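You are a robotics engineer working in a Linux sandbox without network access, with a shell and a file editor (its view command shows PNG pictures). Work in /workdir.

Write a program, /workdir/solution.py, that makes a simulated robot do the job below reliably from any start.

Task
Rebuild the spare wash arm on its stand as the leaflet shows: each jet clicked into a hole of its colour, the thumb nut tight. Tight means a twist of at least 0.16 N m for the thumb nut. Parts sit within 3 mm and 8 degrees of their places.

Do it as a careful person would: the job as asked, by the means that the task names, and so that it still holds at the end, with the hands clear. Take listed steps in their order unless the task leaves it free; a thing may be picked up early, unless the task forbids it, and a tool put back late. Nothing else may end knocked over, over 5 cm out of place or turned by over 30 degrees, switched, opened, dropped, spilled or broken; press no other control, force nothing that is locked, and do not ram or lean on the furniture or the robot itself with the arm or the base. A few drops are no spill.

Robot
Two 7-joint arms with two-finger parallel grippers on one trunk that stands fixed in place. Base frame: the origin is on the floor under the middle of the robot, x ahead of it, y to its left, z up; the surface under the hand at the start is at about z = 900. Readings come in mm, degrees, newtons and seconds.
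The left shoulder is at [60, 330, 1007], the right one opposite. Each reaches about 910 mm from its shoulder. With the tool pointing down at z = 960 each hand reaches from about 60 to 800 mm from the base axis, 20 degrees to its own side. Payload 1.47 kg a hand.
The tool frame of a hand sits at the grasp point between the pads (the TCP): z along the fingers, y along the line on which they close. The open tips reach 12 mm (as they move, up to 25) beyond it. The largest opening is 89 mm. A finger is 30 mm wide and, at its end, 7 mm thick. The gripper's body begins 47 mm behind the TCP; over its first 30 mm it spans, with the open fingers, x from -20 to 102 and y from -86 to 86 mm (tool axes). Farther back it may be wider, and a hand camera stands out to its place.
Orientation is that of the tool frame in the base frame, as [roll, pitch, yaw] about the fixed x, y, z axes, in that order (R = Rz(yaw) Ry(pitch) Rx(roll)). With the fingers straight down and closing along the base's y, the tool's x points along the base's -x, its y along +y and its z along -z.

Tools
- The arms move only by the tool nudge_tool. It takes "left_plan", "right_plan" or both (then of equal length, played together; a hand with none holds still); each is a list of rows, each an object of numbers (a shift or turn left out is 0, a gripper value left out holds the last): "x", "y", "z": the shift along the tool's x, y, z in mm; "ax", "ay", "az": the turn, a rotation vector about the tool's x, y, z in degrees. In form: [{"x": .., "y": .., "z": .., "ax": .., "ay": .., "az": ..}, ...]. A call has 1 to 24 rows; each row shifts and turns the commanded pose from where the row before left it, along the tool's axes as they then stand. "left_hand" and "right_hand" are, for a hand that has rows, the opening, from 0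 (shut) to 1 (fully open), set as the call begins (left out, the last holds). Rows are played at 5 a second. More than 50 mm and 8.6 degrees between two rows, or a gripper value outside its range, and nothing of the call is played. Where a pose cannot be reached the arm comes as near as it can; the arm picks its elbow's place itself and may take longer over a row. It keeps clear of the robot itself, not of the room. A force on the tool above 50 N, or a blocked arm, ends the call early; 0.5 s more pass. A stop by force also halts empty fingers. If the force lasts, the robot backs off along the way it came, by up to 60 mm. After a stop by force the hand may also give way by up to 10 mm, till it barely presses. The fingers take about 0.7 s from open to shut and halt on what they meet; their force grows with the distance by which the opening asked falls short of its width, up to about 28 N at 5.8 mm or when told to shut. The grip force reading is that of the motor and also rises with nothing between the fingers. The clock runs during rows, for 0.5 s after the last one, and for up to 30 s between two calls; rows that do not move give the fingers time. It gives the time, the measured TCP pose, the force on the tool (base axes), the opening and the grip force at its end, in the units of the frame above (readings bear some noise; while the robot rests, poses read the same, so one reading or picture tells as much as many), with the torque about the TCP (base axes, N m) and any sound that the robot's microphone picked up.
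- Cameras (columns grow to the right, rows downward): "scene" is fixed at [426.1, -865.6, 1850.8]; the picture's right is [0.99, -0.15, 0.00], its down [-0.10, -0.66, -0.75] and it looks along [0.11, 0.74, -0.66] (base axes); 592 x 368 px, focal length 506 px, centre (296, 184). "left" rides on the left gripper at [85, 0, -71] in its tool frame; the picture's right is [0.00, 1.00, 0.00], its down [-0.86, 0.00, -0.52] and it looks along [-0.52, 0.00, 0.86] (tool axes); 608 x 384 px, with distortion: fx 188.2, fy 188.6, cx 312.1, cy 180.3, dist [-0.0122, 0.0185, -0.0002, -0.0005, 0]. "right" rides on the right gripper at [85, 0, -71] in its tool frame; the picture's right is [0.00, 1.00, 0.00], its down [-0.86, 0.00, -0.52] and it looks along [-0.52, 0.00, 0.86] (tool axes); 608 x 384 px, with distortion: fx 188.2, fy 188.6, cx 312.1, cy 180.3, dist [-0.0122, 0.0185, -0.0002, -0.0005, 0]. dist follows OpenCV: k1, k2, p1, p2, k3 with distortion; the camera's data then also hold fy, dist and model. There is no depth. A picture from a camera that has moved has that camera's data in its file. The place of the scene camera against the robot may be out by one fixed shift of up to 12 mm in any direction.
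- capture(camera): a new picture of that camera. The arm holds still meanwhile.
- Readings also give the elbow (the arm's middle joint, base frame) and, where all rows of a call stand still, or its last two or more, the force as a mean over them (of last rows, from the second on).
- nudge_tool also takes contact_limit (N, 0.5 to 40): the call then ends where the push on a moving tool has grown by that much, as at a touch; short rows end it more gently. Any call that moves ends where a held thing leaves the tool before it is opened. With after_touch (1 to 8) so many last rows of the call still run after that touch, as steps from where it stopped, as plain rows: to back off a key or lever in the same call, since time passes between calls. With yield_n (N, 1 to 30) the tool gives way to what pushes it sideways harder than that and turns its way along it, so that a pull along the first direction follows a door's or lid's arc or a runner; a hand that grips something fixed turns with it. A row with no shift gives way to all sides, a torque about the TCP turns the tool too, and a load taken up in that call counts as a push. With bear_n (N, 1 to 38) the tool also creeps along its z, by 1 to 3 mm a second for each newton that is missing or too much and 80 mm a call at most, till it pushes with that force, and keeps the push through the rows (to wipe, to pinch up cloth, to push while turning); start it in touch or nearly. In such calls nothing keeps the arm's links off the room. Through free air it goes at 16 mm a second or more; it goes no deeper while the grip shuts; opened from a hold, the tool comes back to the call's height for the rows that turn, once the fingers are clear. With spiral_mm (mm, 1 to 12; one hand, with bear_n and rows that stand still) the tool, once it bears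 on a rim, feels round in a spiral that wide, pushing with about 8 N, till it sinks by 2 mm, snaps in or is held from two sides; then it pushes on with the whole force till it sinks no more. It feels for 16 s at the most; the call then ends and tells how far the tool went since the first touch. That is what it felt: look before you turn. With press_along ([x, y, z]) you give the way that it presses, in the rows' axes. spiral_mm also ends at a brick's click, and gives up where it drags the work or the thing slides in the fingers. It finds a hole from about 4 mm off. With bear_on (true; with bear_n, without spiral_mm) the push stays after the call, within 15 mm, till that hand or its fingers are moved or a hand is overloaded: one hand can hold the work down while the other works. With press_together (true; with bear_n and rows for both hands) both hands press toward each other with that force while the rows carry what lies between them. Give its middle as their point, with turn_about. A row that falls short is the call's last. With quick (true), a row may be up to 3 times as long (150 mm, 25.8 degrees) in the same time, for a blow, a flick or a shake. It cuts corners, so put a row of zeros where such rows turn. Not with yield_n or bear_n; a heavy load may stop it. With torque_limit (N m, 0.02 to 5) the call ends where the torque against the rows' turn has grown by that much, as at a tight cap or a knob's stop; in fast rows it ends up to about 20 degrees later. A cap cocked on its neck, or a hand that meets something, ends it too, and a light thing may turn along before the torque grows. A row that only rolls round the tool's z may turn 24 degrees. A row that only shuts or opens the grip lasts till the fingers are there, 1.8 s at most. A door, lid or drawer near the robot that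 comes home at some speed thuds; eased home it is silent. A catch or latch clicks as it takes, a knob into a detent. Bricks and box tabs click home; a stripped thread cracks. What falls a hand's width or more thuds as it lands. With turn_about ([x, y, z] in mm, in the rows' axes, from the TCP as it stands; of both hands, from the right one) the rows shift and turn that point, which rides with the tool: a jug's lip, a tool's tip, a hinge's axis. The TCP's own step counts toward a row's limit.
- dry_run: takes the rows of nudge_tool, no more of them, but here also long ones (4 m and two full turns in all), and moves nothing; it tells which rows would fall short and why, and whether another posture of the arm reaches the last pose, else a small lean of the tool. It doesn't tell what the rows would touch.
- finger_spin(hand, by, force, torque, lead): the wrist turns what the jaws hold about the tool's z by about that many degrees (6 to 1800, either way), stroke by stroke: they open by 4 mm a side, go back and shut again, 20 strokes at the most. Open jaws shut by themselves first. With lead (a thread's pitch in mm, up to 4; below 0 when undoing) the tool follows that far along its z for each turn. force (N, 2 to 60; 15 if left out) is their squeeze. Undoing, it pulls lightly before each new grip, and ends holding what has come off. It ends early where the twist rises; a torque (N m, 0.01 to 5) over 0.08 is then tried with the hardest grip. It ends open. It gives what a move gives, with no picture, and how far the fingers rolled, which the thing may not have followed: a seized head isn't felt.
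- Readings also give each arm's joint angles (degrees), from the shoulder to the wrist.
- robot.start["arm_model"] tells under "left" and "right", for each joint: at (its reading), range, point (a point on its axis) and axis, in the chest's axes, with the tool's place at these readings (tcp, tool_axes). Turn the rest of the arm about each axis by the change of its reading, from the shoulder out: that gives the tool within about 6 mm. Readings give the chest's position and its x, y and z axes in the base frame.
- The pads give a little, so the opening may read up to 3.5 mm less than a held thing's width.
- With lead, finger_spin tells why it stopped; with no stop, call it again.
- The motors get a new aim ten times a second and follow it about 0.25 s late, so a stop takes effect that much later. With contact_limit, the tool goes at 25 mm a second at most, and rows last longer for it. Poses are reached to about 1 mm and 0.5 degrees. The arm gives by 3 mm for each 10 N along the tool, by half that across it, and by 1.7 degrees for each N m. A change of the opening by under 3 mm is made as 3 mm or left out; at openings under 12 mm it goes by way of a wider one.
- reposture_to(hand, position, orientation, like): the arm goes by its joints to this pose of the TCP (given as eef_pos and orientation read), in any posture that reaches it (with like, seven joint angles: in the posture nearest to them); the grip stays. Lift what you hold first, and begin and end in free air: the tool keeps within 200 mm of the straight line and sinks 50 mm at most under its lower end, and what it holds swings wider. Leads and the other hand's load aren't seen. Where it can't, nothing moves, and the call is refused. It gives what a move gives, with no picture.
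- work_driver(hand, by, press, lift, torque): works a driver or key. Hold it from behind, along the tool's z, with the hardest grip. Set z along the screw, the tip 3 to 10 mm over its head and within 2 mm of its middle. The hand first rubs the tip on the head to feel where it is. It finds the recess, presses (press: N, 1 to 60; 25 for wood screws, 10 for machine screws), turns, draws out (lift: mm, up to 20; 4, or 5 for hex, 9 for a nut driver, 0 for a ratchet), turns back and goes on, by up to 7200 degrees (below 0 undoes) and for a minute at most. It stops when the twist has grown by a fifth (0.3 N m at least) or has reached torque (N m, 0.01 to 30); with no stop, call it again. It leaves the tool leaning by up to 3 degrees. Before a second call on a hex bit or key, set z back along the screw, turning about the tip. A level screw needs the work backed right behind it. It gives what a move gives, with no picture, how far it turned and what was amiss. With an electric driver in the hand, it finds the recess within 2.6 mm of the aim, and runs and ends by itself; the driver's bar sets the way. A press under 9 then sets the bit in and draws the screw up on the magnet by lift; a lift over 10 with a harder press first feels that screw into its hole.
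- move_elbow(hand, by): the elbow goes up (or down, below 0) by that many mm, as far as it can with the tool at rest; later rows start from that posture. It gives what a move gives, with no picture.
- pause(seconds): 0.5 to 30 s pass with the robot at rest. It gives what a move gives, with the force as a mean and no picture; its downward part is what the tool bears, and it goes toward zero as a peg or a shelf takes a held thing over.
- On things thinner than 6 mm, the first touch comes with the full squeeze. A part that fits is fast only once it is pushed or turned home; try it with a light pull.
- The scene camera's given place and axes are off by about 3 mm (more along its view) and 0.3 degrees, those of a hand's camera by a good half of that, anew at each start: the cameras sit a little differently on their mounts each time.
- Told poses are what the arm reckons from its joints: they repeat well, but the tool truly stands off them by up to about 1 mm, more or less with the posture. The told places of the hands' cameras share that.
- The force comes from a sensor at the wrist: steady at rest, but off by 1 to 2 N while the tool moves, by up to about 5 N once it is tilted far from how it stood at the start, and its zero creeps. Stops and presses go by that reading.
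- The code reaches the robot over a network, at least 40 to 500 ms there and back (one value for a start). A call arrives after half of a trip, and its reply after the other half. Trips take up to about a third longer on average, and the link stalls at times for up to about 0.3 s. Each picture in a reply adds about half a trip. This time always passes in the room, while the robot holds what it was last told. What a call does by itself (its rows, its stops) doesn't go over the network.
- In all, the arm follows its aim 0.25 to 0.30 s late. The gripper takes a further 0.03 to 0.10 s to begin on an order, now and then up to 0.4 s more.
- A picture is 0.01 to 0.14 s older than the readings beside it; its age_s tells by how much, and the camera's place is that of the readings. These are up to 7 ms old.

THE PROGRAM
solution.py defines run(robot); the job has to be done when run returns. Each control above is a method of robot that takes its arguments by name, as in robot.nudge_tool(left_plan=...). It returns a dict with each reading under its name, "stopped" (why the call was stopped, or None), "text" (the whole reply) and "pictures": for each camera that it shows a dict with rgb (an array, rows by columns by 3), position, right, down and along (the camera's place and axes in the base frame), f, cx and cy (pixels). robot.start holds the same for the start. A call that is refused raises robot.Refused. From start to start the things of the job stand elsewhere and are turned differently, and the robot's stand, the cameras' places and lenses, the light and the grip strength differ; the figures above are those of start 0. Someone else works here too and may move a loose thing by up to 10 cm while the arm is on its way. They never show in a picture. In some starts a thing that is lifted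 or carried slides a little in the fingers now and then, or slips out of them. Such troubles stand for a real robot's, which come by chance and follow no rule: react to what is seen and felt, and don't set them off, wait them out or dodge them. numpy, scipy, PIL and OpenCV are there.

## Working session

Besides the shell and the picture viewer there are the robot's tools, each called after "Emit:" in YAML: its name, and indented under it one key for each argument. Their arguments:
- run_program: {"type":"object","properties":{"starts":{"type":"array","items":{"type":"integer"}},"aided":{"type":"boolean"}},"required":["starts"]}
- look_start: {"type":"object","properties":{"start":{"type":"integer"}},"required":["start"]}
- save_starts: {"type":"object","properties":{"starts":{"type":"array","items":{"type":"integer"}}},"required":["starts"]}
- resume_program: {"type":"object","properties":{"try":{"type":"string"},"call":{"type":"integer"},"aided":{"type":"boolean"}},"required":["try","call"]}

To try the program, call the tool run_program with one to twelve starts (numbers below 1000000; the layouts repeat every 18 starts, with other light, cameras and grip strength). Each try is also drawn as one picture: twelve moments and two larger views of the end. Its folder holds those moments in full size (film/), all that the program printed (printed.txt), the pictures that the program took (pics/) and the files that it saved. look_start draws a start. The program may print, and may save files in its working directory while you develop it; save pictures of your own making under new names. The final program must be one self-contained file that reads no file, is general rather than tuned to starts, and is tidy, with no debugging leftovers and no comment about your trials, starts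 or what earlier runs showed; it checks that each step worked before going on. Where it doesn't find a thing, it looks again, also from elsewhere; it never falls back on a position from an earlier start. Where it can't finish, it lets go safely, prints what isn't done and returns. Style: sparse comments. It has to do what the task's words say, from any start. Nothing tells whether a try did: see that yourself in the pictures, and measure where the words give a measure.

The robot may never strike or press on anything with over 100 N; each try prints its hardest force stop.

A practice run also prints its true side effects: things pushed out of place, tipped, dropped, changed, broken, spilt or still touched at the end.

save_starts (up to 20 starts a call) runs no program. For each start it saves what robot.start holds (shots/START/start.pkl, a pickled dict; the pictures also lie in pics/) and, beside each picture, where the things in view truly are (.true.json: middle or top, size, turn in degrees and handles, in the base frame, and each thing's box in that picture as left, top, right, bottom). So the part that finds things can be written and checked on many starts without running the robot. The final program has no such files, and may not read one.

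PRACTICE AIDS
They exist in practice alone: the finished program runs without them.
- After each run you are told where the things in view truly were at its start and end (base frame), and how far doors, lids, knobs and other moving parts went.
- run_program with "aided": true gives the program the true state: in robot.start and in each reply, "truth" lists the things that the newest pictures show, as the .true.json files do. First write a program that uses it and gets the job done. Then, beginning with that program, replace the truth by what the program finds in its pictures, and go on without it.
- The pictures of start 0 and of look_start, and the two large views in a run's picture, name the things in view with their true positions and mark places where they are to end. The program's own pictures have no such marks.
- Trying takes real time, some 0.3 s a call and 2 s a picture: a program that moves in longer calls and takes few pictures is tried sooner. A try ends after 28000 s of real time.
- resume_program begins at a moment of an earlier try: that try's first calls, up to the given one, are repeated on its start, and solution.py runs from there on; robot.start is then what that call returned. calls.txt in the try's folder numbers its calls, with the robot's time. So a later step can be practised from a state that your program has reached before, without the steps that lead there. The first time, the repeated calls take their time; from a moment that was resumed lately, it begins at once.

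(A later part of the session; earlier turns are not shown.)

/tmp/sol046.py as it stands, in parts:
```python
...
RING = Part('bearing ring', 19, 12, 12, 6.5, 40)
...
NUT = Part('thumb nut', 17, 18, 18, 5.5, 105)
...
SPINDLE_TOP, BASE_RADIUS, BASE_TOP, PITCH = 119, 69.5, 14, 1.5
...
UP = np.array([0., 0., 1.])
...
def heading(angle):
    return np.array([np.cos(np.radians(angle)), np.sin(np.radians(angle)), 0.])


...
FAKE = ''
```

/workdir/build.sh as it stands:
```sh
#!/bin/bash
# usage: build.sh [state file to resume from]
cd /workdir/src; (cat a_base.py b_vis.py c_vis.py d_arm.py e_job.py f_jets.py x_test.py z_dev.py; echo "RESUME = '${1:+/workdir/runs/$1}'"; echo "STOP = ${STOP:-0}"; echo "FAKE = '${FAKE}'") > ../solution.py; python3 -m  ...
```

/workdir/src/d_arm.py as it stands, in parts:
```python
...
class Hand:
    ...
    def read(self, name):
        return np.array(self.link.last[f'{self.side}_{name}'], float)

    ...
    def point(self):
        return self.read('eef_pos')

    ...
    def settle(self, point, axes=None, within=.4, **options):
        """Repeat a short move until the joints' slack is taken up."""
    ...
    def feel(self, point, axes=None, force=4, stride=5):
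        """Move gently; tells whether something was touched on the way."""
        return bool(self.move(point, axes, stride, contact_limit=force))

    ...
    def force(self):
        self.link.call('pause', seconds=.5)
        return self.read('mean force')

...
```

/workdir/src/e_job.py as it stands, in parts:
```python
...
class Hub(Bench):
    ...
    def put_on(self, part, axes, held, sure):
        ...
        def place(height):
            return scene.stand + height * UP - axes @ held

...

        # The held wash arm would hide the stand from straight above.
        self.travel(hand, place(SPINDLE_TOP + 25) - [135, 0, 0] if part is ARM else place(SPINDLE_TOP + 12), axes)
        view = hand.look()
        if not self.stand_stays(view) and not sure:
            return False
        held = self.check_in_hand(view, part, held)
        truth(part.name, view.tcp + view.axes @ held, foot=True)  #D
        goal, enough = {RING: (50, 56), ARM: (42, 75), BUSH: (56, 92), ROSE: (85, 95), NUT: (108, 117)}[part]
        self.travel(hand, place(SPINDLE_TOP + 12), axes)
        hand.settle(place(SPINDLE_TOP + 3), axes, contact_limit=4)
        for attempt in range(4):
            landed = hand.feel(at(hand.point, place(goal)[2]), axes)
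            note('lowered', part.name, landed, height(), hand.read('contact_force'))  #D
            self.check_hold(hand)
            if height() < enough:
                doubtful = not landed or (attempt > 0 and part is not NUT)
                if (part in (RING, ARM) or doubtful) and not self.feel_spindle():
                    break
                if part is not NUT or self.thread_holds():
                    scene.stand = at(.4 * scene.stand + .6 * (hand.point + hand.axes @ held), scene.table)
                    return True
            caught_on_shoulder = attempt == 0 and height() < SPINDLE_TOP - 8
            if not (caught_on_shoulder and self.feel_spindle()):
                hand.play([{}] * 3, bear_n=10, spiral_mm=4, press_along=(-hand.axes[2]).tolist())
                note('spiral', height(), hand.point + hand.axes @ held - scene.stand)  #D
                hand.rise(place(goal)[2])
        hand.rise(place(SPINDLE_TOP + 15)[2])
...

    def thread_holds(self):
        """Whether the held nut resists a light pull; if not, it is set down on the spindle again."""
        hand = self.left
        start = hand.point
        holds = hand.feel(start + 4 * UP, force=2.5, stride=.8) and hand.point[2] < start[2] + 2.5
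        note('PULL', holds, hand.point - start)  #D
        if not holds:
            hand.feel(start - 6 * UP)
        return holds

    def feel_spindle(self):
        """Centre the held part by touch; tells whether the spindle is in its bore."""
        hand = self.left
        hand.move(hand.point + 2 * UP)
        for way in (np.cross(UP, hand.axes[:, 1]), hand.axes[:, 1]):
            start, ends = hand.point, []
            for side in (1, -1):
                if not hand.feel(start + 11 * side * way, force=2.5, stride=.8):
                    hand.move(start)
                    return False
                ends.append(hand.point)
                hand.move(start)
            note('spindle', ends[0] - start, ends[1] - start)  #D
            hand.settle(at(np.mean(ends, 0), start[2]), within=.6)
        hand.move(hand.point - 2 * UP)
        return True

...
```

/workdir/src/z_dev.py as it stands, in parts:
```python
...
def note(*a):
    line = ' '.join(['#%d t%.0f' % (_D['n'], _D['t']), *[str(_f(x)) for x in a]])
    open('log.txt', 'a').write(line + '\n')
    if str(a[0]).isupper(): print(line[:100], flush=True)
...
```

Emit:
run_program:
  starts: [281,1,8,10,16,2,14,3,5,12,13,7]
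  aided: true

```text
start 281: the program ran to its end; ended at 495 s after 295 calls; force stops 0; side effects: none; picture: runs/060_start281/film.png
truly, at the start (base frame, mm): spindle stand middle [569.0, 2.0, 959.0], turned -176.0 degrees; bearing ring middle [541.0, 186.0, 906.0], turned 47.0 degrees; spare wash arm middle [433.0, 150.0, 913.0], turned -93.0 degrees; hub bush middle [648.0, 316.0, 920.0], turned -79.0 degrees; rinse rose middle [633.0, 392.0, 911.0], turned -79.0 degrees; thumb nut middle [545.0, 377.0, 913.0], turned -79.0 degrees; spray jet middle [555.0, -298.0, 920.0], turned -92.0 degrees; spray jet middle [602.0, -244.0, 920.0], turned -92.0 degrees; spray jet middle [467.0, -247.0, 914.0], turned 173.0 degrees; spray jet middle [600.0, -300.0, 920.0], turned -92.0 degrees; spray jet middle [647.0, -245.0, 920.0], turned -92.0 degrees; spray jet middle [510.0, -296.0, 920.0], turned -92.0 degrees; spray jet middle [645.0, -301.0, 920.0], turned -92.0 degrees; spray jet middle [492.0, -127.0, 909.0], turned -163.0 degrees; jet tray middle [579.0, -271.0, 910.0], turned -92.0 degrees
truly, at the end (base frame, mm): spindle stand middle [569.0, 2.0, 959.0], turned -176.0 degrees; bearing ring middle [570.0, 3.0, 946.0], turned 34.0 degrees; spare wash arm middle [570.0, 2.0, 965.0], turned -78.0 degrees; rinse rose middle [570.0, 2.0, 997.0], turned -73.0 degrees; thumb nut middle [570.0, 2.0, 1014.0], turned -111.0 degrees; spray jet middle [555.0, -298.0, 920.0], turned -92.0 degrees; spray jet middle [602.0, -244.0, 920.0], turned -92.0 degrees; spray jet middle [467.0, -247.0, 914.0], turned 173.0 degrees; spray jet middle [600.0, -300.0, 920.0], turned -92.0 degrees; spray jet middle [647.0, -245.0, 920.0], turned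 -92.0 degrees; spray jet middle [510.0, -296.0, 920.0], turned -92.0 degrees; spray jet middle [645.0, -301.0, 920.0], turned -92.0 degrees; spray jet middle [492.0, -127.0, 909.0], turned -163.0 degrees; hub parts tray middle [596.0, 346.0, 911.0], turned -79.0 degrees; jet tray middle [579.0, -271.0, 910.0], turned -92.0 degrees
#211 t330 AGAIN thumb nut
#239 t366 PULL True [ 0.  0. -0.1]
#295 t495 END

start 1: the program ran to its end; ended at 405 s after 254 calls; force stops 0; side effects: none; picture: runs/060_start1/film.png
truly, at the start (base frame, mm): spindle stand middle [589.0, 97.0, 959.0], turned -85.0 degrees; bearing ring middle [561.0, 301.0, 906.0], turned -168.0 degrees; spare wash arm middle [449.0, 135.0, 913.0], turned -97.0 degrees; hub bush middle [621.0, 406.0, 920.0], turned -91.0 degrees; rinse rose middle [622.0, 484.0, 911.0], turned -91.0 degrees; thumb nut middle [532.0, 487.0, 913.0], turned -91.0 degrees; spray jet middle [562.0, -199.0, 920.0], turned -87.0 degrees; spray jet middle [604.0, -141.0, 920.0], turned -87.0 degrees; spray jet middle [563.0, -35.0, 909.0], turned -165.0 degrees; spray jet middle [607.0, -197.0, 920.0], turned -87.0 degrees; spray jet middle [649.0, -138.0, 920.0], turned -87.0 degrees; spray jet middle [517.0, -202.0, 920.0], turned -87.0 degrees; spray jet middle [652.0, -194.0, 920.0], turned -87.0 degrees; spray jet middle [486.0, -91.0, 912.0], turned 32.0 degrees; jet tray middle [583.0, -170.0, 910.0], turned -87.0 degrees; hub parts tray middle [577.0, 447.0, 911.0], turned -91.0 degrees
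truly, at the end (base frame, mm): spindle stand middle [590.0, 97.0, 959.0], turned -85.0 degrees; spare wash arm middle [590.0, 97.0, 965.0], turned -60.0 degrees; rinse rose middle [589.0, 97.0, 997.0], turned -160.0 degrees; thumb nut middle [589.0, 98.0, 1014.0], turned -126.0 degrees; spray jet middle [562.0, -199.0, 920.0], turned -87.0 degrees; spray jet middle [604.0, -141.0, 920.0], turned -87.0 degrees; spray jet middle [563.0, -35.0, 909.0], turned -165.0 degrees; spray jet middle [607.0, -197.0, 920.0], turned -87.0 degrees; spray jet middle [649.0, -138.0, 920.0], turned -87.0 degrees; spray jet middle [517.0, -202.0, 920.0], turned -87.0 degrees; spray jet middle [652.0, -194.0, 920.0], turned -87.0 degrees; spray jet middle [486.0, -91.0, 912.0], turned 32.0 degrees; hub parts tray middle [577.0, 447.0, 911.0], turned -91.0 degrees
#207 t301 PULL True [0. 0. 0.]
#254 t405 END

start 8: the program ran to its end; ended at 408 s after 261 calls; force stops 0; side effects: none; picture: runs/060_start8/film.png
truly, at the start (base frame, mm): spindle stand middle [591.0, 23.0, 959.0], turned -93.0 degrees; bearing ring middle [569.0, 166.0, 906.0], turned -145.0 degrees; spare wash arm middle [440.0, 16.0, 913.0], turned -90.0 degrees; hub bush middle [655.0, 285.0, 920.0], turned -87.0 degrees; rinse rose middle [651.0, 363.0, 911.0], turned -87.0 degrees; thumb nut middle [561.0, 360.0, 913.0], turned -87.0 degrees; spray jet middle [558.0, -298.0, 920.0], turned -90.0 degrees; spray jet middle [614.0, -166.0, 909.0], turned -92.0 degrees; spray jet middle [485.0, -129.0, 909.0], turned 128.0 degrees; spray jet middle [603.0, -298.0, 920.0], turned -90.0 degrees; spray jet middle [648.0, -242.0, 920.0], turned -90.0 degrees; spray jet middle [513.0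, -298.0, 920.0], turned -90.0 degrees; spray jet middle [648.0, -298.0, 920.0], turned -90.0 degrees; spray jet middle [559.0, -179.0, 909.0], turned 113.0 degrees; jet tray middle [580.0, -270.0, 910.0], turned -90.0 degrees; hub parts tray middle [608.0, 323.0, 911.0], turned -87.0 degrees
truly, at the end (base frame, mm): spindle stand middle [591.0, 23.0, 959.0], turned -93.0 degrees; spare wash arm middle [591.0, 24.0, 965.0], turned -60.0 degrees; rinse rose middle [592.0, 24.0, 997.0], turned -75.0 degrees; thumb nut middle [591.0, 24.0, 1014.0], turned -112.0 degrees; spray jet middle [558.0, -298.0, 920.0], turned -90.0 degrees; spray jet middle [614.0, -166.0, 909.0], turned -92.0 degrees; spray jet middle [485.0, -129.0, 909.0], turned 128.0 degrees; spray jet middle [603.0, -298.0, 920.0], turned -90.0 degrees; spray jet middle [648.0, -242.0, 920.0], turned -90.0 degrees; spray jet middle [513.0, -298.0, 920.0], turned -90.0 degrees; spray jet middle [648.0, -298.0, 920.0], turned -90.0 degrees; spray jet middle [559.0, -179.0, 909.0], turned 113.0 degrees; jet tray middle [580.0, -270.0, 910.0], turned -90.0 degrees; hub parts tray middle [608.0, 323.0, 911.0], turned -87.0 degrees
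Fetching the wash arm again, as a part slipped out of the fingers.
#101 t153 AGAIN wash arm
#214 t304 PULL True [0.1 0. 0. ]
#261 t408 END

start 10: the program ran to its end; ended at 538 s after 322 calls; force stops 0; side effects: none; picture: runs/060_start10/film.png
truly, at the start (base frame, mm): spindle stand middle [640.0, 80.0, 959.0], turned -90.0 degrees; bearing ring middle [624.0, 258.0, 906.0], turned 101.0 degrees; spare wash arm middle [478.0, 92.0, 913.0], turned -85.0 degrees; hub bush middle [659.0, 357.0, 920.0], turned -89.0 degrees; rinse rose middle [658.0, 435.0, 911.0], turned -89.0 degrees; thumb nut middle [568.0, 435.0, 913.0], turned -89.0 degrees; spray jet middle [619.0, -255.0, 920.0], turned -87.0 degrees; spray jet middle [627.0, -135.0, 909.0], turned 12.0 degrees; spray jet middle [574.0, -144.0, 909.0], turned 128.0 degrees; spray jet middle [664.0, -253.0, 920.0], turned -87.0 degrees; spray jet middle [706.0, -195.0, 920.0], turned -87.0 degrees; spray jet middle [574.0, -257.0, 920.0], turned -87.0 degrees; spray jet middle [709.0, -251.0, 920.0], turned -87.0 degrees; spray jet middle [519.0, -156.0, 909.0], turned -165.0 degrees; label drawer middle [351.0, 0.0, 771.0], slid to 0.0 (shut 0.0, open 240.0); jet tray middle [640.0, -226.0, 910.0], turned -87.0 degrees
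truly, at the end (base frame, mm): spindle stand middle [641.0, 80.0, 959.0], turned -90.0 degrees; spare wash arm middle [640.0, 81.0, 965.0], turned -68.0 degrees; rinse rose middle [640.0, 81.0, 997.0], turned -153.0 degrees; thumb nut middle [641.0, 81.0, 1014.0], turned -121.0 degrees; spray jet middle [619.0, -255.0, 920.0], turned -87.0 degrees; spray jet middle [627.0, -135.0, 909.0], turned 12.0 degrees; spray jet middle [574.0, -144.0, 909.0], turned 128.0 degrees; spray jet middle [664.0, -253.0, 920.0], turned -87.0 degrees; spray jet middle [706.0, -195.0, 920.0], turned -87.0 degrees; spray jet middle [574.0, -257.0, 920.0], turned -87.0 degrees; spray jet middle [709.0, -251.0, 920.0], turned -87.0 degrees; spray jet middle [519.0, -156.0, 909.0], turned -165.0 degrees; hub parts tray middle [613.0, 396.0, 911.0], turned -89.0 degrees
truly, parts that move: label drawer slides from 0 (shut) to 240 (open) mm: 0 at the start, 0 to 0 on the way, 0 at the end
#225 t309 PULL False [-0.9 -0.9 6.9]
#229 t330 PULL True [0. 0. 0.]
#322 t538 END

start 16: the program ran to its end; ended at 434 s after 261 calls; force stops 0; side effects: none; picture: runs/060_start16/film.png
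truly, at the start (base frame, mm): spindle stand middle [594.0, 50.0, 959.0], turned -35.0 degrees; bearing ring middle [531.0, 338.0, 910.0], turned 155.0 degrees; spare wash arm middle [517.0, 224.0, 913.0], turned -10.0 degrees; hub bush middle [617.0, 363.0, 920.0], turned -86.0 degrees; rinse rose middle [611.0, 440.0, 911.0], turned -86.0 degrees; thumb nut middle [521.0, 436.0, 913.0], turned -86.0 degrees; spray jet middle [608.0, -248.0, 920.0], turned -90.0 degrees; spray jet middle [521.0, -135.0, 909.0], turned -59.0 degrees; spray jet middle [640.0, -80.0, 909.0], turned -33.0 degrees; spray jet middle [653.0, -248.0, 920.0], turned -90.0 degrees; spray jet middle [698.0, -192.0, 920.0], turned -90.0 degrees; spray jet middle [563.0, -248.0, 920.0], turned -90.0 degrees; spray jet middle [698.0, -248.0, 920.0], turned -90.0 degrees; spray jet middle [598.0, -123.0, 909.0], turned 71.0 degrees; jet tray middle [630.0, -220.0, 910.0], turned -90.0 degrees; label drawer middle [351.0, 0.0, 771.0], slid to 0.0 (shut 0.0, open 240.0)
truly, at the end (base frame, mm): spindle stand middle [594.0, 50.0, 959.0], turned -35.0 degrees; spare wash arm middle [594.0, 50.0, 965.0], turned -60.0 degrees; rinse rose middle [594.0, 50.0, 997.0], turned -155.0 degrees; thumb nut middle [594.0, 50.0, 1014.0], turned -127.0 degrees; spray jet middle [608.0, -248.0, 920.0], turned -90.0 degrees; spray jet middle [521.0, -135.0, 909.0], turned -59.0 degrees; spray jet middle [640.0, -80.0, 909.0], turned -33.0 degrees; spray jet middle [653.0, -248.0, 920.0], turned -90.0 degrees; spray jet middle [698.0, -192.0, 920.0], turned -90.0 degrees; spray jet middle [563.0, -248.0, 920.0], turned -90.0 degrees; spray jet middle [698.0, -248.0, 920.0], turned -90.0 degrees; spray jet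 middle [598.0, -123.0, 909.0], turned 71.0 degrees; hub parts tray middle [569.0, 399.0, 911.0], turned -86.0 degrees
truly, parts that move: label drawer slides from 0 (shut) to 240 (open) mm: 0 at the start, 0 to 0 on the way, 0 at the end
#210 t320 PULL True [ 0. -0.1 0. ]
#261 t434 END

start 2: the program ran to its end; ended at 575 s after 294 calls; force stops 0; side effects: none; picture: runs/060_start2/film.png
truly, at the start (base frame, mm): spindle stand middle [605.0, -42.0, 959.0], turned -97.0 degrees; bearing ring middle [582.0, 91.0, 906.0], turned 179.0 degrees; spare wash arm middle [482.0, 35.0, 913.0], turned -89.0 degrees; hub bush middle [675.0, 200.0, 920.0], turned -90.0 degrees; rinse rose middle [675.0, 278.0, 911.0], turned -90.0 degrees; thumb nut middle [585.0, 280.0, 913.0], turned -90.0 degrees; spray jet middle [608.0, -398.0, 920.0], turned -90.0 degrees; spray jet middle [510.0, -326.0, 909.0], turned 55.0 degrees; spray jet middle [567.0, -253.0, 909.0], turned 73.0 degrees; spray jet middle [653.0, -398.0, 920.0], turned -90.0 degrees; spray jet middle [698.0, -342.0, 920.0], turned -90.0 degrees; spray jet middle [563.0, -398.0, 920.0], turned -90.0 degrees; spray jet middle [698.0, -398.0, 920.0], turned -90.0 degrees; spray jet middle [655.0, -227.0, 909.0], turned 166.0 degrees; hub parts tray middle [630.0, 240.0, 911.0], turned -90.0 degrees
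truly, at the end (base frame, mm): spindle stand middle [605.0, -42.0, 959.0], turned -97.0 degrees; bearing ring middle [606.0, -41.0, 946.0], turned 168.0 degrees; spare wash arm middle [606.0, -41.0, 965.0], turned -60.0 degrees; rinse rose middle [606.0, -41.0, 997.0], turned -75.0 degrees; thumb nut middle [606.0, -41.0, 1014.0], turned -113.0 degrees; spray jet middle [608.0, -398.0, 920.0], turned -90.0 degrees; spray jet middle [510.0, -326.0, 909.0], turned 55.0 degrees; spray jet middle [567.0, -253.0, 909.0], turned 73.0 degrees; spray jet middle [653.0, -398.0, 920.0], turned -90.0 degrees; spray jet middle [698.0, -342.0, 920.0], turned -90.0 degrees; spray jet middle [563.0, -398.0, 920.0], turned -90.0 degrees; spray jet middle [698.0, -398.0, 920.0], turned -90.0 degrees; spray jet middle [655.0, -227.0, 909.0], turned 166.0 degrees; jet tray middle [630.0, -370.0, 910.0], turned -90.0 degrees; sixth-size steel pan middle [570.0, 760.0, 920.0], turned 90.0 degrees; hub parts tray middle [630.0, 240.0, 911.0], turned -90.0 degrees
truly, parts that move: label drawer slides from 0 (shut) to 240 (open) mm: 0 at the start, 0 to 0 on the way, 0 at the end
#191 t320 PULL True [0.1 0. 0.1]
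#294 t575 END

start 14: the program ran to its end; ended at 485 s after 312 calls; force stops 0; side effects: none; picture: runs/060_start14/film.png
truly, at the start (base frame, mm): spindle stand middle [592.0, 21.0, 959.0], turned -81.0 degrees; bearing ring middle [538.0, 300.0, 910.0], turned -95.0 degrees; spare wash arm middle [428.0, 75.0, 913.0], turned -93.0 degrees; hub bush middle [628.0, 292.0, 920.0], turned -95.0 degrees; rinse rose middle [634.0, 370.0, 911.0], turned -95.0 degrees; thumb nut middle [545.0, 379.0, 913.0], turned -95.0 degrees; spray jet middle [558.0, -298.0, 920.0], turned -90.0 degrees; spray jet middle [617.0, -151.0, 909.0], turned -59.0 degrees; spray jet middle [468.0, -219.0, 909.0], turned -32.0 degrees; spray jet middle [603.0, -298.0, 920.0], turned -90.0 degrees; spray jet middle [648.0, -242.0, 920.0], turned -90.0 degrees; spray jet middle [513.0, -298.0, 920.0], turned -90.0 degrees; spray jet middle [648.0, -298.0, 920.0], turned -90.0 degrees; spray jet middle [522.0, -183.0, 909.0], turned -166.0 degrees; jet tray middle [580.0, -270.0, 910.0], turned -90.0 degrees; hub parts tray middle [586.0, 336.0, 911.0], turned -95.0 degrees
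truly, at the end (base frame, mm): spindle stand middle [593.0, 20.0, 959.0], turned -81.0 degrees; spare wash arm middle [593.0, 21.0, 965.0], turned -60.0 degrees; hub bush middle [593.0, 21.0, 974.0], turned -121.0 degrees; rinse rose middle [592.0, 21.0, 997.0], turned -159.0 degrees; thumb nut middle [592.0, 21.0, 1014.0], turned -118.0 degrees; spray jet middle [558.0, -298.0, 920.0], turned -90.0 degrees; spray jet middle [617.0, -151.0, 909.0], turned -59.0 degrees; spray jet middle [468.0, -219.0, 909.0], turned -32.0 degrees; spray jet middle [603.0, -298.0, 920.0], turned -90.0 degrees; spray jet middle [648.0, -242.0, 920.0], turned -90.0 degrees; spray jet middle [513.0, -298.0, 920.0], turned -90.0 degrees; spray jet middle [648.0, -298.0, 920.0], turned -90.0 degrees; spray jet middle [522.0, -183.0, 909.0], turned -166.0 degrees; hub parts tray middle [586.0, 336.0, 911.0], turned -95.0 degrees; jet tray middle [580.0, -270.0, 910.0], turned -90.0 degrees
truly, parts that move: label drawer slides from 0 (shut) to 240 (open) mm: 0 at the start, 0 to 0 on the way, 0 at the end
#228 t332 AGAIN thumb nut
#261 t372 PULL True [0.1 0. 0. ]
#312 t485 END

start 3: the program ran to its end; ended at 576 s after 301 calls; force stops 0; side effects: none; picture: runs/060_start3/film.png
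truly, at the start (base frame, mm): spindle stand middle [642.0, -30.0, 959.0], turned -93.0 degrees; bearing ring middle [613.0, 234.0, 910.0], turned -2.0 degrees; spare wash arm middle [484.0, -33.0, 913.0], turned -84.0 degrees; hub bush middle [678.0, 256.0, 920.0], turned -79.0 degrees; rinse rose middle [664.0, 333.0, 911.0], turned -79.0 degrees; thumb nut middle [575.0, 318.0, 913.0], turned -79.0 degrees; spray jet middle [608.0, -348.0, 920.0], turned -90.0 degrees; spray jet middle [660.0, -261.0, 916.0], turned -96.0 degrees; spray jet middle [630.0, -204.0, 909.0], turned -74.0 degrees; spray jet middle [653.0, -348.0, 920.0], turned -90.0 degrees; spray jet middle [698.0, -292.0, 920.0], turned -90.0 degrees; spray jet middle [563.0, -348.0, 920.0], turned -90.0 degrees; spray jet middle [698.0, -348.0, 920.0], turned -90.0 degrees; spray jet middle [509.0, -328.0, 909.0], turned -171.0 degrees; jet tray middle [630.0, -320.0, 910.0], turned -90.0 degrees; label drawer middle [351.0, -100.0, 771.0], slid to 0.0 (shut 0.0, open 240.0)
truly, at the end (base frame, mm): spindle stand middle [642.0, -30.0, 959.0], turned -93.0 degrees; spare wash arm middle [643.0, -29.0, 965.0], turned -60.0 degrees; rinse rose middle [643.0, -29.0, 997.0], turned -81.0 degrees; thumb nut middle [642.0, -30.0, 1014.0], turned -108.0 degrees; spray jet middle [608.0, -348.0, 920.0], turned -90.0 degrees; spray jet middle [660.0, -261.0, 916.0], turned -96.0 degrees; spray jet middle [630.0, -204.0, 909.0], turned -74.0 degrees; spray jet middle [653.0, -348.0, 920.0], turned -90.0 degrees; spray jet middle [698.0, -292.0, 920.0], turned -90.0 degrees; spray jet middle [563.0, -348.0, 920.0], turned -90.0 degrees; spray jet middle [698.0, -348.0, 920.0], turned -90.0 degrees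; spray jet middle [509.0, -328.0, 909.0], turned -171.0 degrees; jet tray middle [630.0, -320.0, 910.0], turned -90.0 degrees; hub parts tray middle [627.0, 287.0, 911.0], turned -79.0 degrees
truly, parts that move: label drawer slides from 0 (shut) to 240 (open) mm: 0 at the start, 0 to 0 on the way, 0 at the end
#199 t333 PULL True [0. 0. 0.]
#301 t575 END

start 5: the program ran to its end; ended at 539 s after 284 calls; force stops 0; side effects: none; picture: runs/060_start5/film.png
truly, at the start (base frame, mm): spindle stand middle [592.0, 32.0, 959.0], turned -100.0 degrees; bearing ring middle [541.0, 180.0, 906.0], turned -31.0 degrees; spare wash arm middle [425.0, 26.0, 913.0], turned -97.0 degrees; hub bush middle [648.0, 295.0, 920.0], turned -90.0 degrees; rinse rose middle [648.0, 373.0, 911.0], turned -90.0 degrees; thumb nut middle [558.0, 376.0, 913.0], turned -90.0 degrees; spray jet middle [543.0, -298.0, 921.0], turned -89.0 degrees; spray jet middle [494.0, -212.0, 915.0], turned -103.0 degrees; spray jet middle [587.0, -210.0, 915.0], turned 94.0 degrees; spray jet middle [588.0, -297.0, 921.0], turned -89.0 degrees; spray jet middle [632.0, -240.0, 921.0], turned -89.0 degrees; spray jet middle [498.0, -299.0, 921.0], turned -89.0 degrees; spray jet middle [633.0, -296.0, 921.0], turned -89.0 degrees; spray jet middle [603.0, -161.0, 909.0], turned 62.0 degrees; jet tray middle [565.0, -269.0, 910.0], turned -89.0 degrees; hub parts tray middle [603.0, 335.0, 911.0], turned -90.0 degrees
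truly, at the end (base frame, mm): spindle stand middle [592.0, 32.0, 959.0], turned -100.0 degrees; spare wash arm middle [592.0, 33.0, 965.0], turned -60.0 degrees; rinse rose middle [592.0, 33.0, 997.0], turned -160.0 degrees; thumb nut middle [592.0, 33.0, 1014.0], turned -125.0 degrees; spray jet middle [543.0, -298.0, 921.0], turned -89.0 degrees; spray jet middle [494.0, -212.0, 915.0], turned -103.0 degrees; spray jet middle [587.0, -210.0, 915.0], turned 94.0 degrees; spray jet middle [588.0, -297.0, 921.0], turned -89.0 degrees; spray jet middle [632.0, -240.0, 921.0], turned -89.0 degrees; spray jet middle [498.0, -299.0, 921.0], turned -89.0 degrees; spray jet middle [633.0, -296.0, 921.0], turned -89.0 degrees; spray jet middle [603.0, -161.0, 909.0], turned 62.0 degrees; hub parts tray middle [603.0, 335.0, 911.0], turned -90.0 degrees; jet tray middle [565.0, -269.0, 910.0], turned -89.0 degrees
Fetching the wash arm again, as a part slipped out of the fingers.
#107 t206 AGAIN wash arm
#224 t405 PULL True [0. 0. 0.]
#284 t539 END

start 12: the program ran to its end; ended at 429 s after 280 calls; force stops 0; side effects: none; picture: runs/060_start12/film.png
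truly, at the start (base frame, mm): spindle stand middle [587.0, 55.0, 959.0], turned 75.0 degrees; bearing ring middle [596.0, 198.0, 906.0], turned -104.0 degrees; spare wash arm middle [436.0, 21.0, 913.0], turned 86.0 degrees; hub bush middle [640.0, 304.0, 920.0], turned -93.0 degrees; rinse rose middle [644.0, 382.0, 911.0], turned -93.0 degrees; thumb nut middle [554.0, 388.0, 913.0], turned -93.0 degrees; spray jet middle [552.0, -299.0, 921.0], turned -87.0 degrees; spray jet middle [609.0, -126.0, 909.0], turned -128.0 degrees; spray jet middle [557.0, -131.0, 909.0], turned 98.0 degrees; spray jet middle [597.0, -297.0, 921.0], turned -87.0 degrees; spray jet middle [640.0, -239.0, 921.0], turned -87.0 degrees; spray jet middle [507.0, -301.0, 921.0], turned -87.0 degrees; spray jet middle [642.0, -295.0, 921.0], turned -87.0 degrees; spray jet middle [599.0, -184.0, 909.0], turned 56.0 degrees; jet tray middle [573.0, -270.0, 910.0], turned -87.0 degrees
truly, at the end (base frame, mm): spindle stand middle [587.0, 55.0, 959.0], turned 75.0 degrees; spare wash arm middle [587.0, 54.0, 965.0], turned 120.0 degrees; rinse rose middle [587.0, 54.0, 997.0], turned -160.0 degrees; thumb nut middle [587.0, 54.0, 1014.0], turned -124.0 degrees; spray jet middle [552.0, -299.0, 921.0], turned -87.0 degrees; spray jet middle [609.0, -126.0, 909.0], turned -128.0 degrees; spray jet middle [557.0, -131.0, 909.0], turned 98.0 degrees; spray jet middle [597.0, -297.0, 921.0], turned -87.0 degrees; spray jet middle [640.0, -239.0, 921.0], turned -87.0 degrees; spray jet middle [507.0, -301.0, 921.0], turned -87.0 degrees; spray jet middle [642.0, -295.0, 921.0], turned -87.0 degrees; spray jet middle [599.0, -184.0, 909.0], turned 56.0 degrees; hub parts tray middle [597.0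, 346.0, 911.0], turned -93.0 degrees; jet tray middle [573.0, -270.0, 910.0], turned -87.0 degrees
#235 t325 PULL True [0. 0. 0.]
#280 t429 END

start 13: the program ran to its end; ended at 561 s after 294 calls; force stops 0; side effects: none; picture: runs/060_start13/film.png
truly, at the start (base frame, mm): spindle stand middle [635.0, 24.0, 959.0], turned -86.0 degrees; bearing ring middle [595.0, 171.0, 906.0], turned -44.0 degrees; spare wash arm middle [476.0, 36.0, 913.0], turned -103.0 degrees; hub bush middle [679.0, 314.0, 920.0], turned -85.0 degrees; rinse rose middle [673.0, 392.0, 911.0], turned -85.0 degrees; thumb nut middle [583.0, 386.0, 913.0], turned -85.0 degrees; spray jet middle [608.0, -298.0, 921.0], turned -90.0 degrees; spray jet middle [646.0, -185.0, 909.0], turned 167.0 degrees; spray jet middle [671.0, -146.0, 909.0], turned -146.0 degrees; spray jet middle [653.0, -298.0, 921.0], turned -90.0 degrees; spray jet middle [698.0, -242.0, 921.0], turned -90.0 degrees; spray jet middle [563.0, -298.0, 921.0], turned -90.0 degrees; spray jet middle [698.0, -298.0, 921.0], turned -90.0 degrees; spray jet middle [607.0, -137.0, 909.0], turned -164.0 degrees; jet tray middle [630.0, -270.0, 910.0], turned -90.0 degrees
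truly, at the end (base frame, mm): spindle stand middle [636.0, 24.0, 959.0], turned -86.0 degrees; spare wash arm middle [636.0, 25.0, 965.0], turned -60.0 degrees; rinse rose middle [636.0, 25.0, 997.0], turned -79.0 degrees; thumb nut middle [636.0, 25.0, 1014.0], turned -113.0 degrees; spray jet middle [608.0, -298.0, 921.0], turned -90.0 degrees; spray jet middle [646.0, -185.0, 909.0], turned 167.0 degrees; spray jet middle [671.0, -146.0, 909.0], turned -146.0 degrees; spray jet middle [653.0, -298.0, 921.0], turned -90.0 degrees; spray jet middle [698.0, -242.0, 921.0], turned -90.0 degrees; spray jet middle [563.0, -298.0, 921.0], turned -90.0 degrees; spray jet middle [698.0, -298.0, 921.0], turned -90.0 degrees; spray jet middle [607.0, -137.0, 909.0], turned -164.0 degrees; hub parts tray middle [631.0, 350.0, 911.0], turned -85.0 degrees; jet tray middle [630.0, -270.0, 910.0], turned -90.0 degrees
#165 t269 AGAIN rinse rose
#210 t335 PULL True [0. 0. 0.]
#294 t561 END

start 7: the program ran to its end; ended at 415 s after 248 calls; force stops 0; side effects: none; picture: runs/060_start7/film.png
truly, at the start (base frame, mm): spindle stand middle [585.0, 36.0, 959.0], turned -94.0 degrees; bearing ring middle [561.0, 161.0, 906.0], turned -97.0 degrees; spare wash arm middle [452.0, 33.0, 913.0], turned -90.0 degrees; hub bush middle [607.0, 304.0, 920.0], turned -95.0 degrees; rinse rose middle [615.0, 382.0, 911.0], turned -95.0 degrees; thumb nut middle [525.0, 392.0, 913.0], turned -95.0 degrees; spray jet middle [557.0, -296.0, 920.0], turned -96.0 degrees; spray jet middle [579.0, -205.0, 917.0], turned -73.0 degrees; spray jet middle [596.0, -181.0, 909.0], turned -104.0 degrees; spray jet middle [602.0, -300.0, 920.0], turned -96.0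 degrees; spray jet middle [652.0, -249.0, 920.0], turned -96.0 degrees; spray jet middle [512.0, -291.0, 920.0], turned -96.0 degrees; spray jet middle [646.0, -305.0, 920.0], turned -96.0 degrees; spray jet middle [471.0, -242.0, 912.0], turned 147.0 degrees; hub parts tray middle [566.0, 348.0, 911.0], turned -95.0 degrees
truly, at the end (base frame, mm): spindle stand middle [585.0, 36.0, 959.0], turned -94.0 degrees; spare wash arm middle [586.0, 37.0, 965.0], turned -61.0 degrees; rinse rose middle [586.0, 37.0, 997.0], turned -161.0 degrees; thumb nut middle [585.0, 37.0, 1014.0], turned -133.0 degrees; spray jet middle [557.0, -296.0, 920.0], turned -96.0 degrees; spray jet middle [579.0, -205.0, 917.0], turned -73.0 degrees; spray jet middle [596.0, -181.0, 909.0], turned -104.0 degrees; spray jet middle [602.0, -300.0, 920.0], turned -96.0 degrees; spray jet middle [652.0, -249.0, 920.0], turned -96.0 degrees; spray jet middle [512.0, -291.0, 920.0], turned -96.0 degrees; spray jet middle [646.0, -305.0, 920.0], turned -96.0 degrees; spray jet middle [471.0, -242.0, 912.0], turned 147.0 degrees; hub parts tray middle [566.0, 348.0, 911.0], turned -95.0 degrees; jet tray middle [582.0, -270.0, 910.0], turned -96.0 degrees
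truly, parts that move: label drawer slides from 0 (shut) to 240 (open) mm: 0 at the start, 0 to 0 on the way, 0 at the end
#196 t297 PULL True [0. 0. 0.]
#248 t414 END
```

```bash
cd /workdir; grep -h -A7 'lowered thumb nut' runs/060_start10/log.txt | head -20; for d in runs/060_*; do echo $d $(grep -h 'lowered thumb nut\|PULL' $d/log.txt | cut -d' ' -f3- | tr '\n' '|'); done; grep -n -B8 'AGAIN thumb' runs/060_start14/log.txt runs/060_start281/log.txt | cut -c1-200
```

```text
#224 t307 lowered thumb nut True 113.8 [ 2.  0.5 -4.5]
#225 t309 PULL False [-0.9 -0.9 6.9]
#227 t328 spiral 113.59 [ 1.6  0.4 113.6]
#228 t329 lowered thumb nut True 113.59 [0.9 0.1 0.3]
#229 t330 PULL True [0. 0. 0.]
#230 t333 stroke 104 104 None [ 0. -0. 0.] [-6.4 1.2 -0.6]
#238 t351 stroke 216 320 None [-0.1 0.  0. ] [-9.1 6.1 2.6]
#247 t373 stroke 224 544 None [-0.  0.2 0. ] [-7.5 4.2 3.3]
#254 t391 stroke 224 768 None [0.1 0.2 0. ] [-9.  4.  2.8]
#261 t409 stroke 216 984 None [-0. 0. 0.] [-9.6 2.4 1.9]
#269 t429 stroke 224 1208 None [-0.1 -0.1 0. ] [-9.8 5.4 -0.3]
runs/060_start1 lowered thumb nut True 114.11 [ 0.9 -0.8 0. ]|PULL True [0. 0. 0.]|
runs/060_start10 lowered thumb nut True 113.8 [ 2. 0.5 -4.5]|PULL False [-0.9 -0.9 6.9]|lowered thumb nut True 113.59 [0.9 0.1 0.3]|PULL True [0. 0. 0.]|
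runs/060_start12 lowered thumb nut True 113.8 [-0.1 -0.8 0.7]|PULL True [0. 0. 0.]|
runs/060_start13 lowered thumb nut True 113.9 [0. 0.2 0.2]|PULL True [0. 0. 0.]|
runs/060_start14 lowered thumb nut True 113.8 [ 0.7 -0.6 0.7]|PULL True [0.1 0. 0. ]|
runs/060_start16 lowered thumb nut True 113.8 [ 0.1 -0.3 0. ]|PULL True [ 0. -0.1 0. ]|
runs/060_start2 lowered thumb nut True 113.8 [-0.1 -0.3 -0.1]|PULL True [0.1 0. 0.1]|
runs/060_start281 lowered thumb nut True 113.7 [-0.1 -0.3 0. ]|PULL True [ 0. 0. -0.1]|
runs/060_start3 lowered thumb nut True 114.1 [ 1.9 -2.9 0.6]|PULL True [0. 0. 0.]|
runs/060_start5 lowered thumb nut True 114.0 [-0.4 0.4 0.5]|PULL True [0. 0. 0.]|
runs/060_start7 lowered thumb nut True 114.0 [ 0.1 -0.6 0.1]|PULL True [0. 0. 0.]|
runs/060_start8 lowered thumb nut True 114.1 [-0.7 -0.7 0.2]|PULL True [0.1 0. 0. ]|
runs/060_start14/log.txt-41-#196 t291    err rinse rose [-0.5 -0.1] dz 0.3 tilt 0
runs/060_start14/log.txt-42-#199 t296 lowered rinse rose True 103.2 [-1.  1.2 -0.5]
runs/060_start14/log.txt-43-#204 t302 spindle [ 0.8 -0.1 -0.1] [-2.4 1.4 -0.6]
runs/060_start14/log.txt-44-#209 t308 spindle [-0.8 -1.3 -0.2] [1.1 1.7 0.1]
runs/060_start14/log.txt-45-#211 t311 lowered rinse rose True 90.1 [-0.2 0.2 0.5]
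runs/060_start14/log.txt-46-#216 t317 spindle [ 0.4 -0.1 0.3] [-0.7 0.7 -0.8]
runs/060_start14/log.txt-47-#222 t324 spindle [ 0.1 -0.2 -0.1] [0.1 0.8 0.4]
runs/060_start14/log.txt-48-#225 t328 plan thumb nut 5.84 0.0 -30.18
runs/060_start14/log.txt:49:#228 t332 AGAIN thumb nut
--
runs/060_start281/log.txt-41-#180 t289 bush top -0.01
runs/060_start281/log.txt-42-#181 t290 plan rinse rose -38.76 10.0 -32.8
runs/060_start281/log.txt-43-#185 t295    err rinse rose [0.6 0.1]
runs/060_start281/log.txt-44-#197 t312 stays 0.64
runs/060_start281/log.txt-45-#197 t312 in hand rinse rose [-0.3 -0.3 0. ]
runs/060_start281/log.txt-46-#197 t312    err rinse rose [ 0.2 -0.2] dz -0.09 tilt 0
runs/060_start281/log.txt-47-#205 t322 lowered rinse rose True 90.1 [ 0.1 -0.1 0.7]
runs/060_start281/log.txt-48-#207 t325 plan thumb nut 5.55 0.0 -32.77
runs/060_start281/log.txt:49:#211 t330 AGAIN thumb nut
```

```bash
cd /workdir; python3 - <<'E'
p='src/e_job.py'; s=open(p).read()
s=s.replace("""        hand.settle(place(SPINDLE_TOP + 3), axes, contact_limit=4)
        for attempt in range(4):
""","""        hand.settle(place(SPINDLE_TOP + 3), axes, contact_limit=4)
        free = hand.force()[2]
        for attempt in range(4):
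""")
s=s.replace("self.thread_holds():","self.thread_holds(free):")
old=s[s.index("    def thread_holds(self):"):s.index("    def feel_spindle(self):")]
new='''    def thread_holds(self, free):
        """Whether the held nut resists a light pull; if not, it is set down on the spindle again."""
        hand = self.left
        start = hand.point
        note('TENSION', free - hand.force()[2])  #D
        if hand.force()[2] < free - 1.5:
            return True
        holds = hand.feel(start + 4 * UP, force=2.5, stride=.8) and hand.point[2] < start[2] + 2.5
        note('PULL', holds, hand.point - start)  #D
        if not holds:
            hand.feel(start - 6 * UP)
        return holds

'''
s=s.replace(old,new)
# dev-only disturbance: aim the nut off-centre
s=s.replace("""        goal, enough = {RING""","""        if 'chamfer' in FAKE and part is NUT: held = held + np.random.uniform(1, 2.6) * heading(np.random.uniform(0, 360))  #D
        goal, enough = {RING""")
open(p,'w').write(s)
E
grep -n "free" src/e_job.py | head -20; FAKE=chamfer STOP=5 ./build.sh
```

```text
123:    def free_spots(self, hand, xs, ys):
200:        for spot in self.free_spots(hand, (350, 380), range(0, 400 * hand.out, 40 * hand.out))[:3]:
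267:                hidden = view.free[blob.where] < 1
382:        """Turn the mounted arm away if it hangs over the part; tells whether the way up is free."""
537:        free = hand.force()[2]
546:                if part is not NUT or self.thread_holds(free):
557:    def thread_holds(self, free):
561:        note('TENSION', free - hand.force()[2])  #D
562:        if hand.force()[2] < free - 1.5:
2320 ../solution.py
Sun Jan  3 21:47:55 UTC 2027
```

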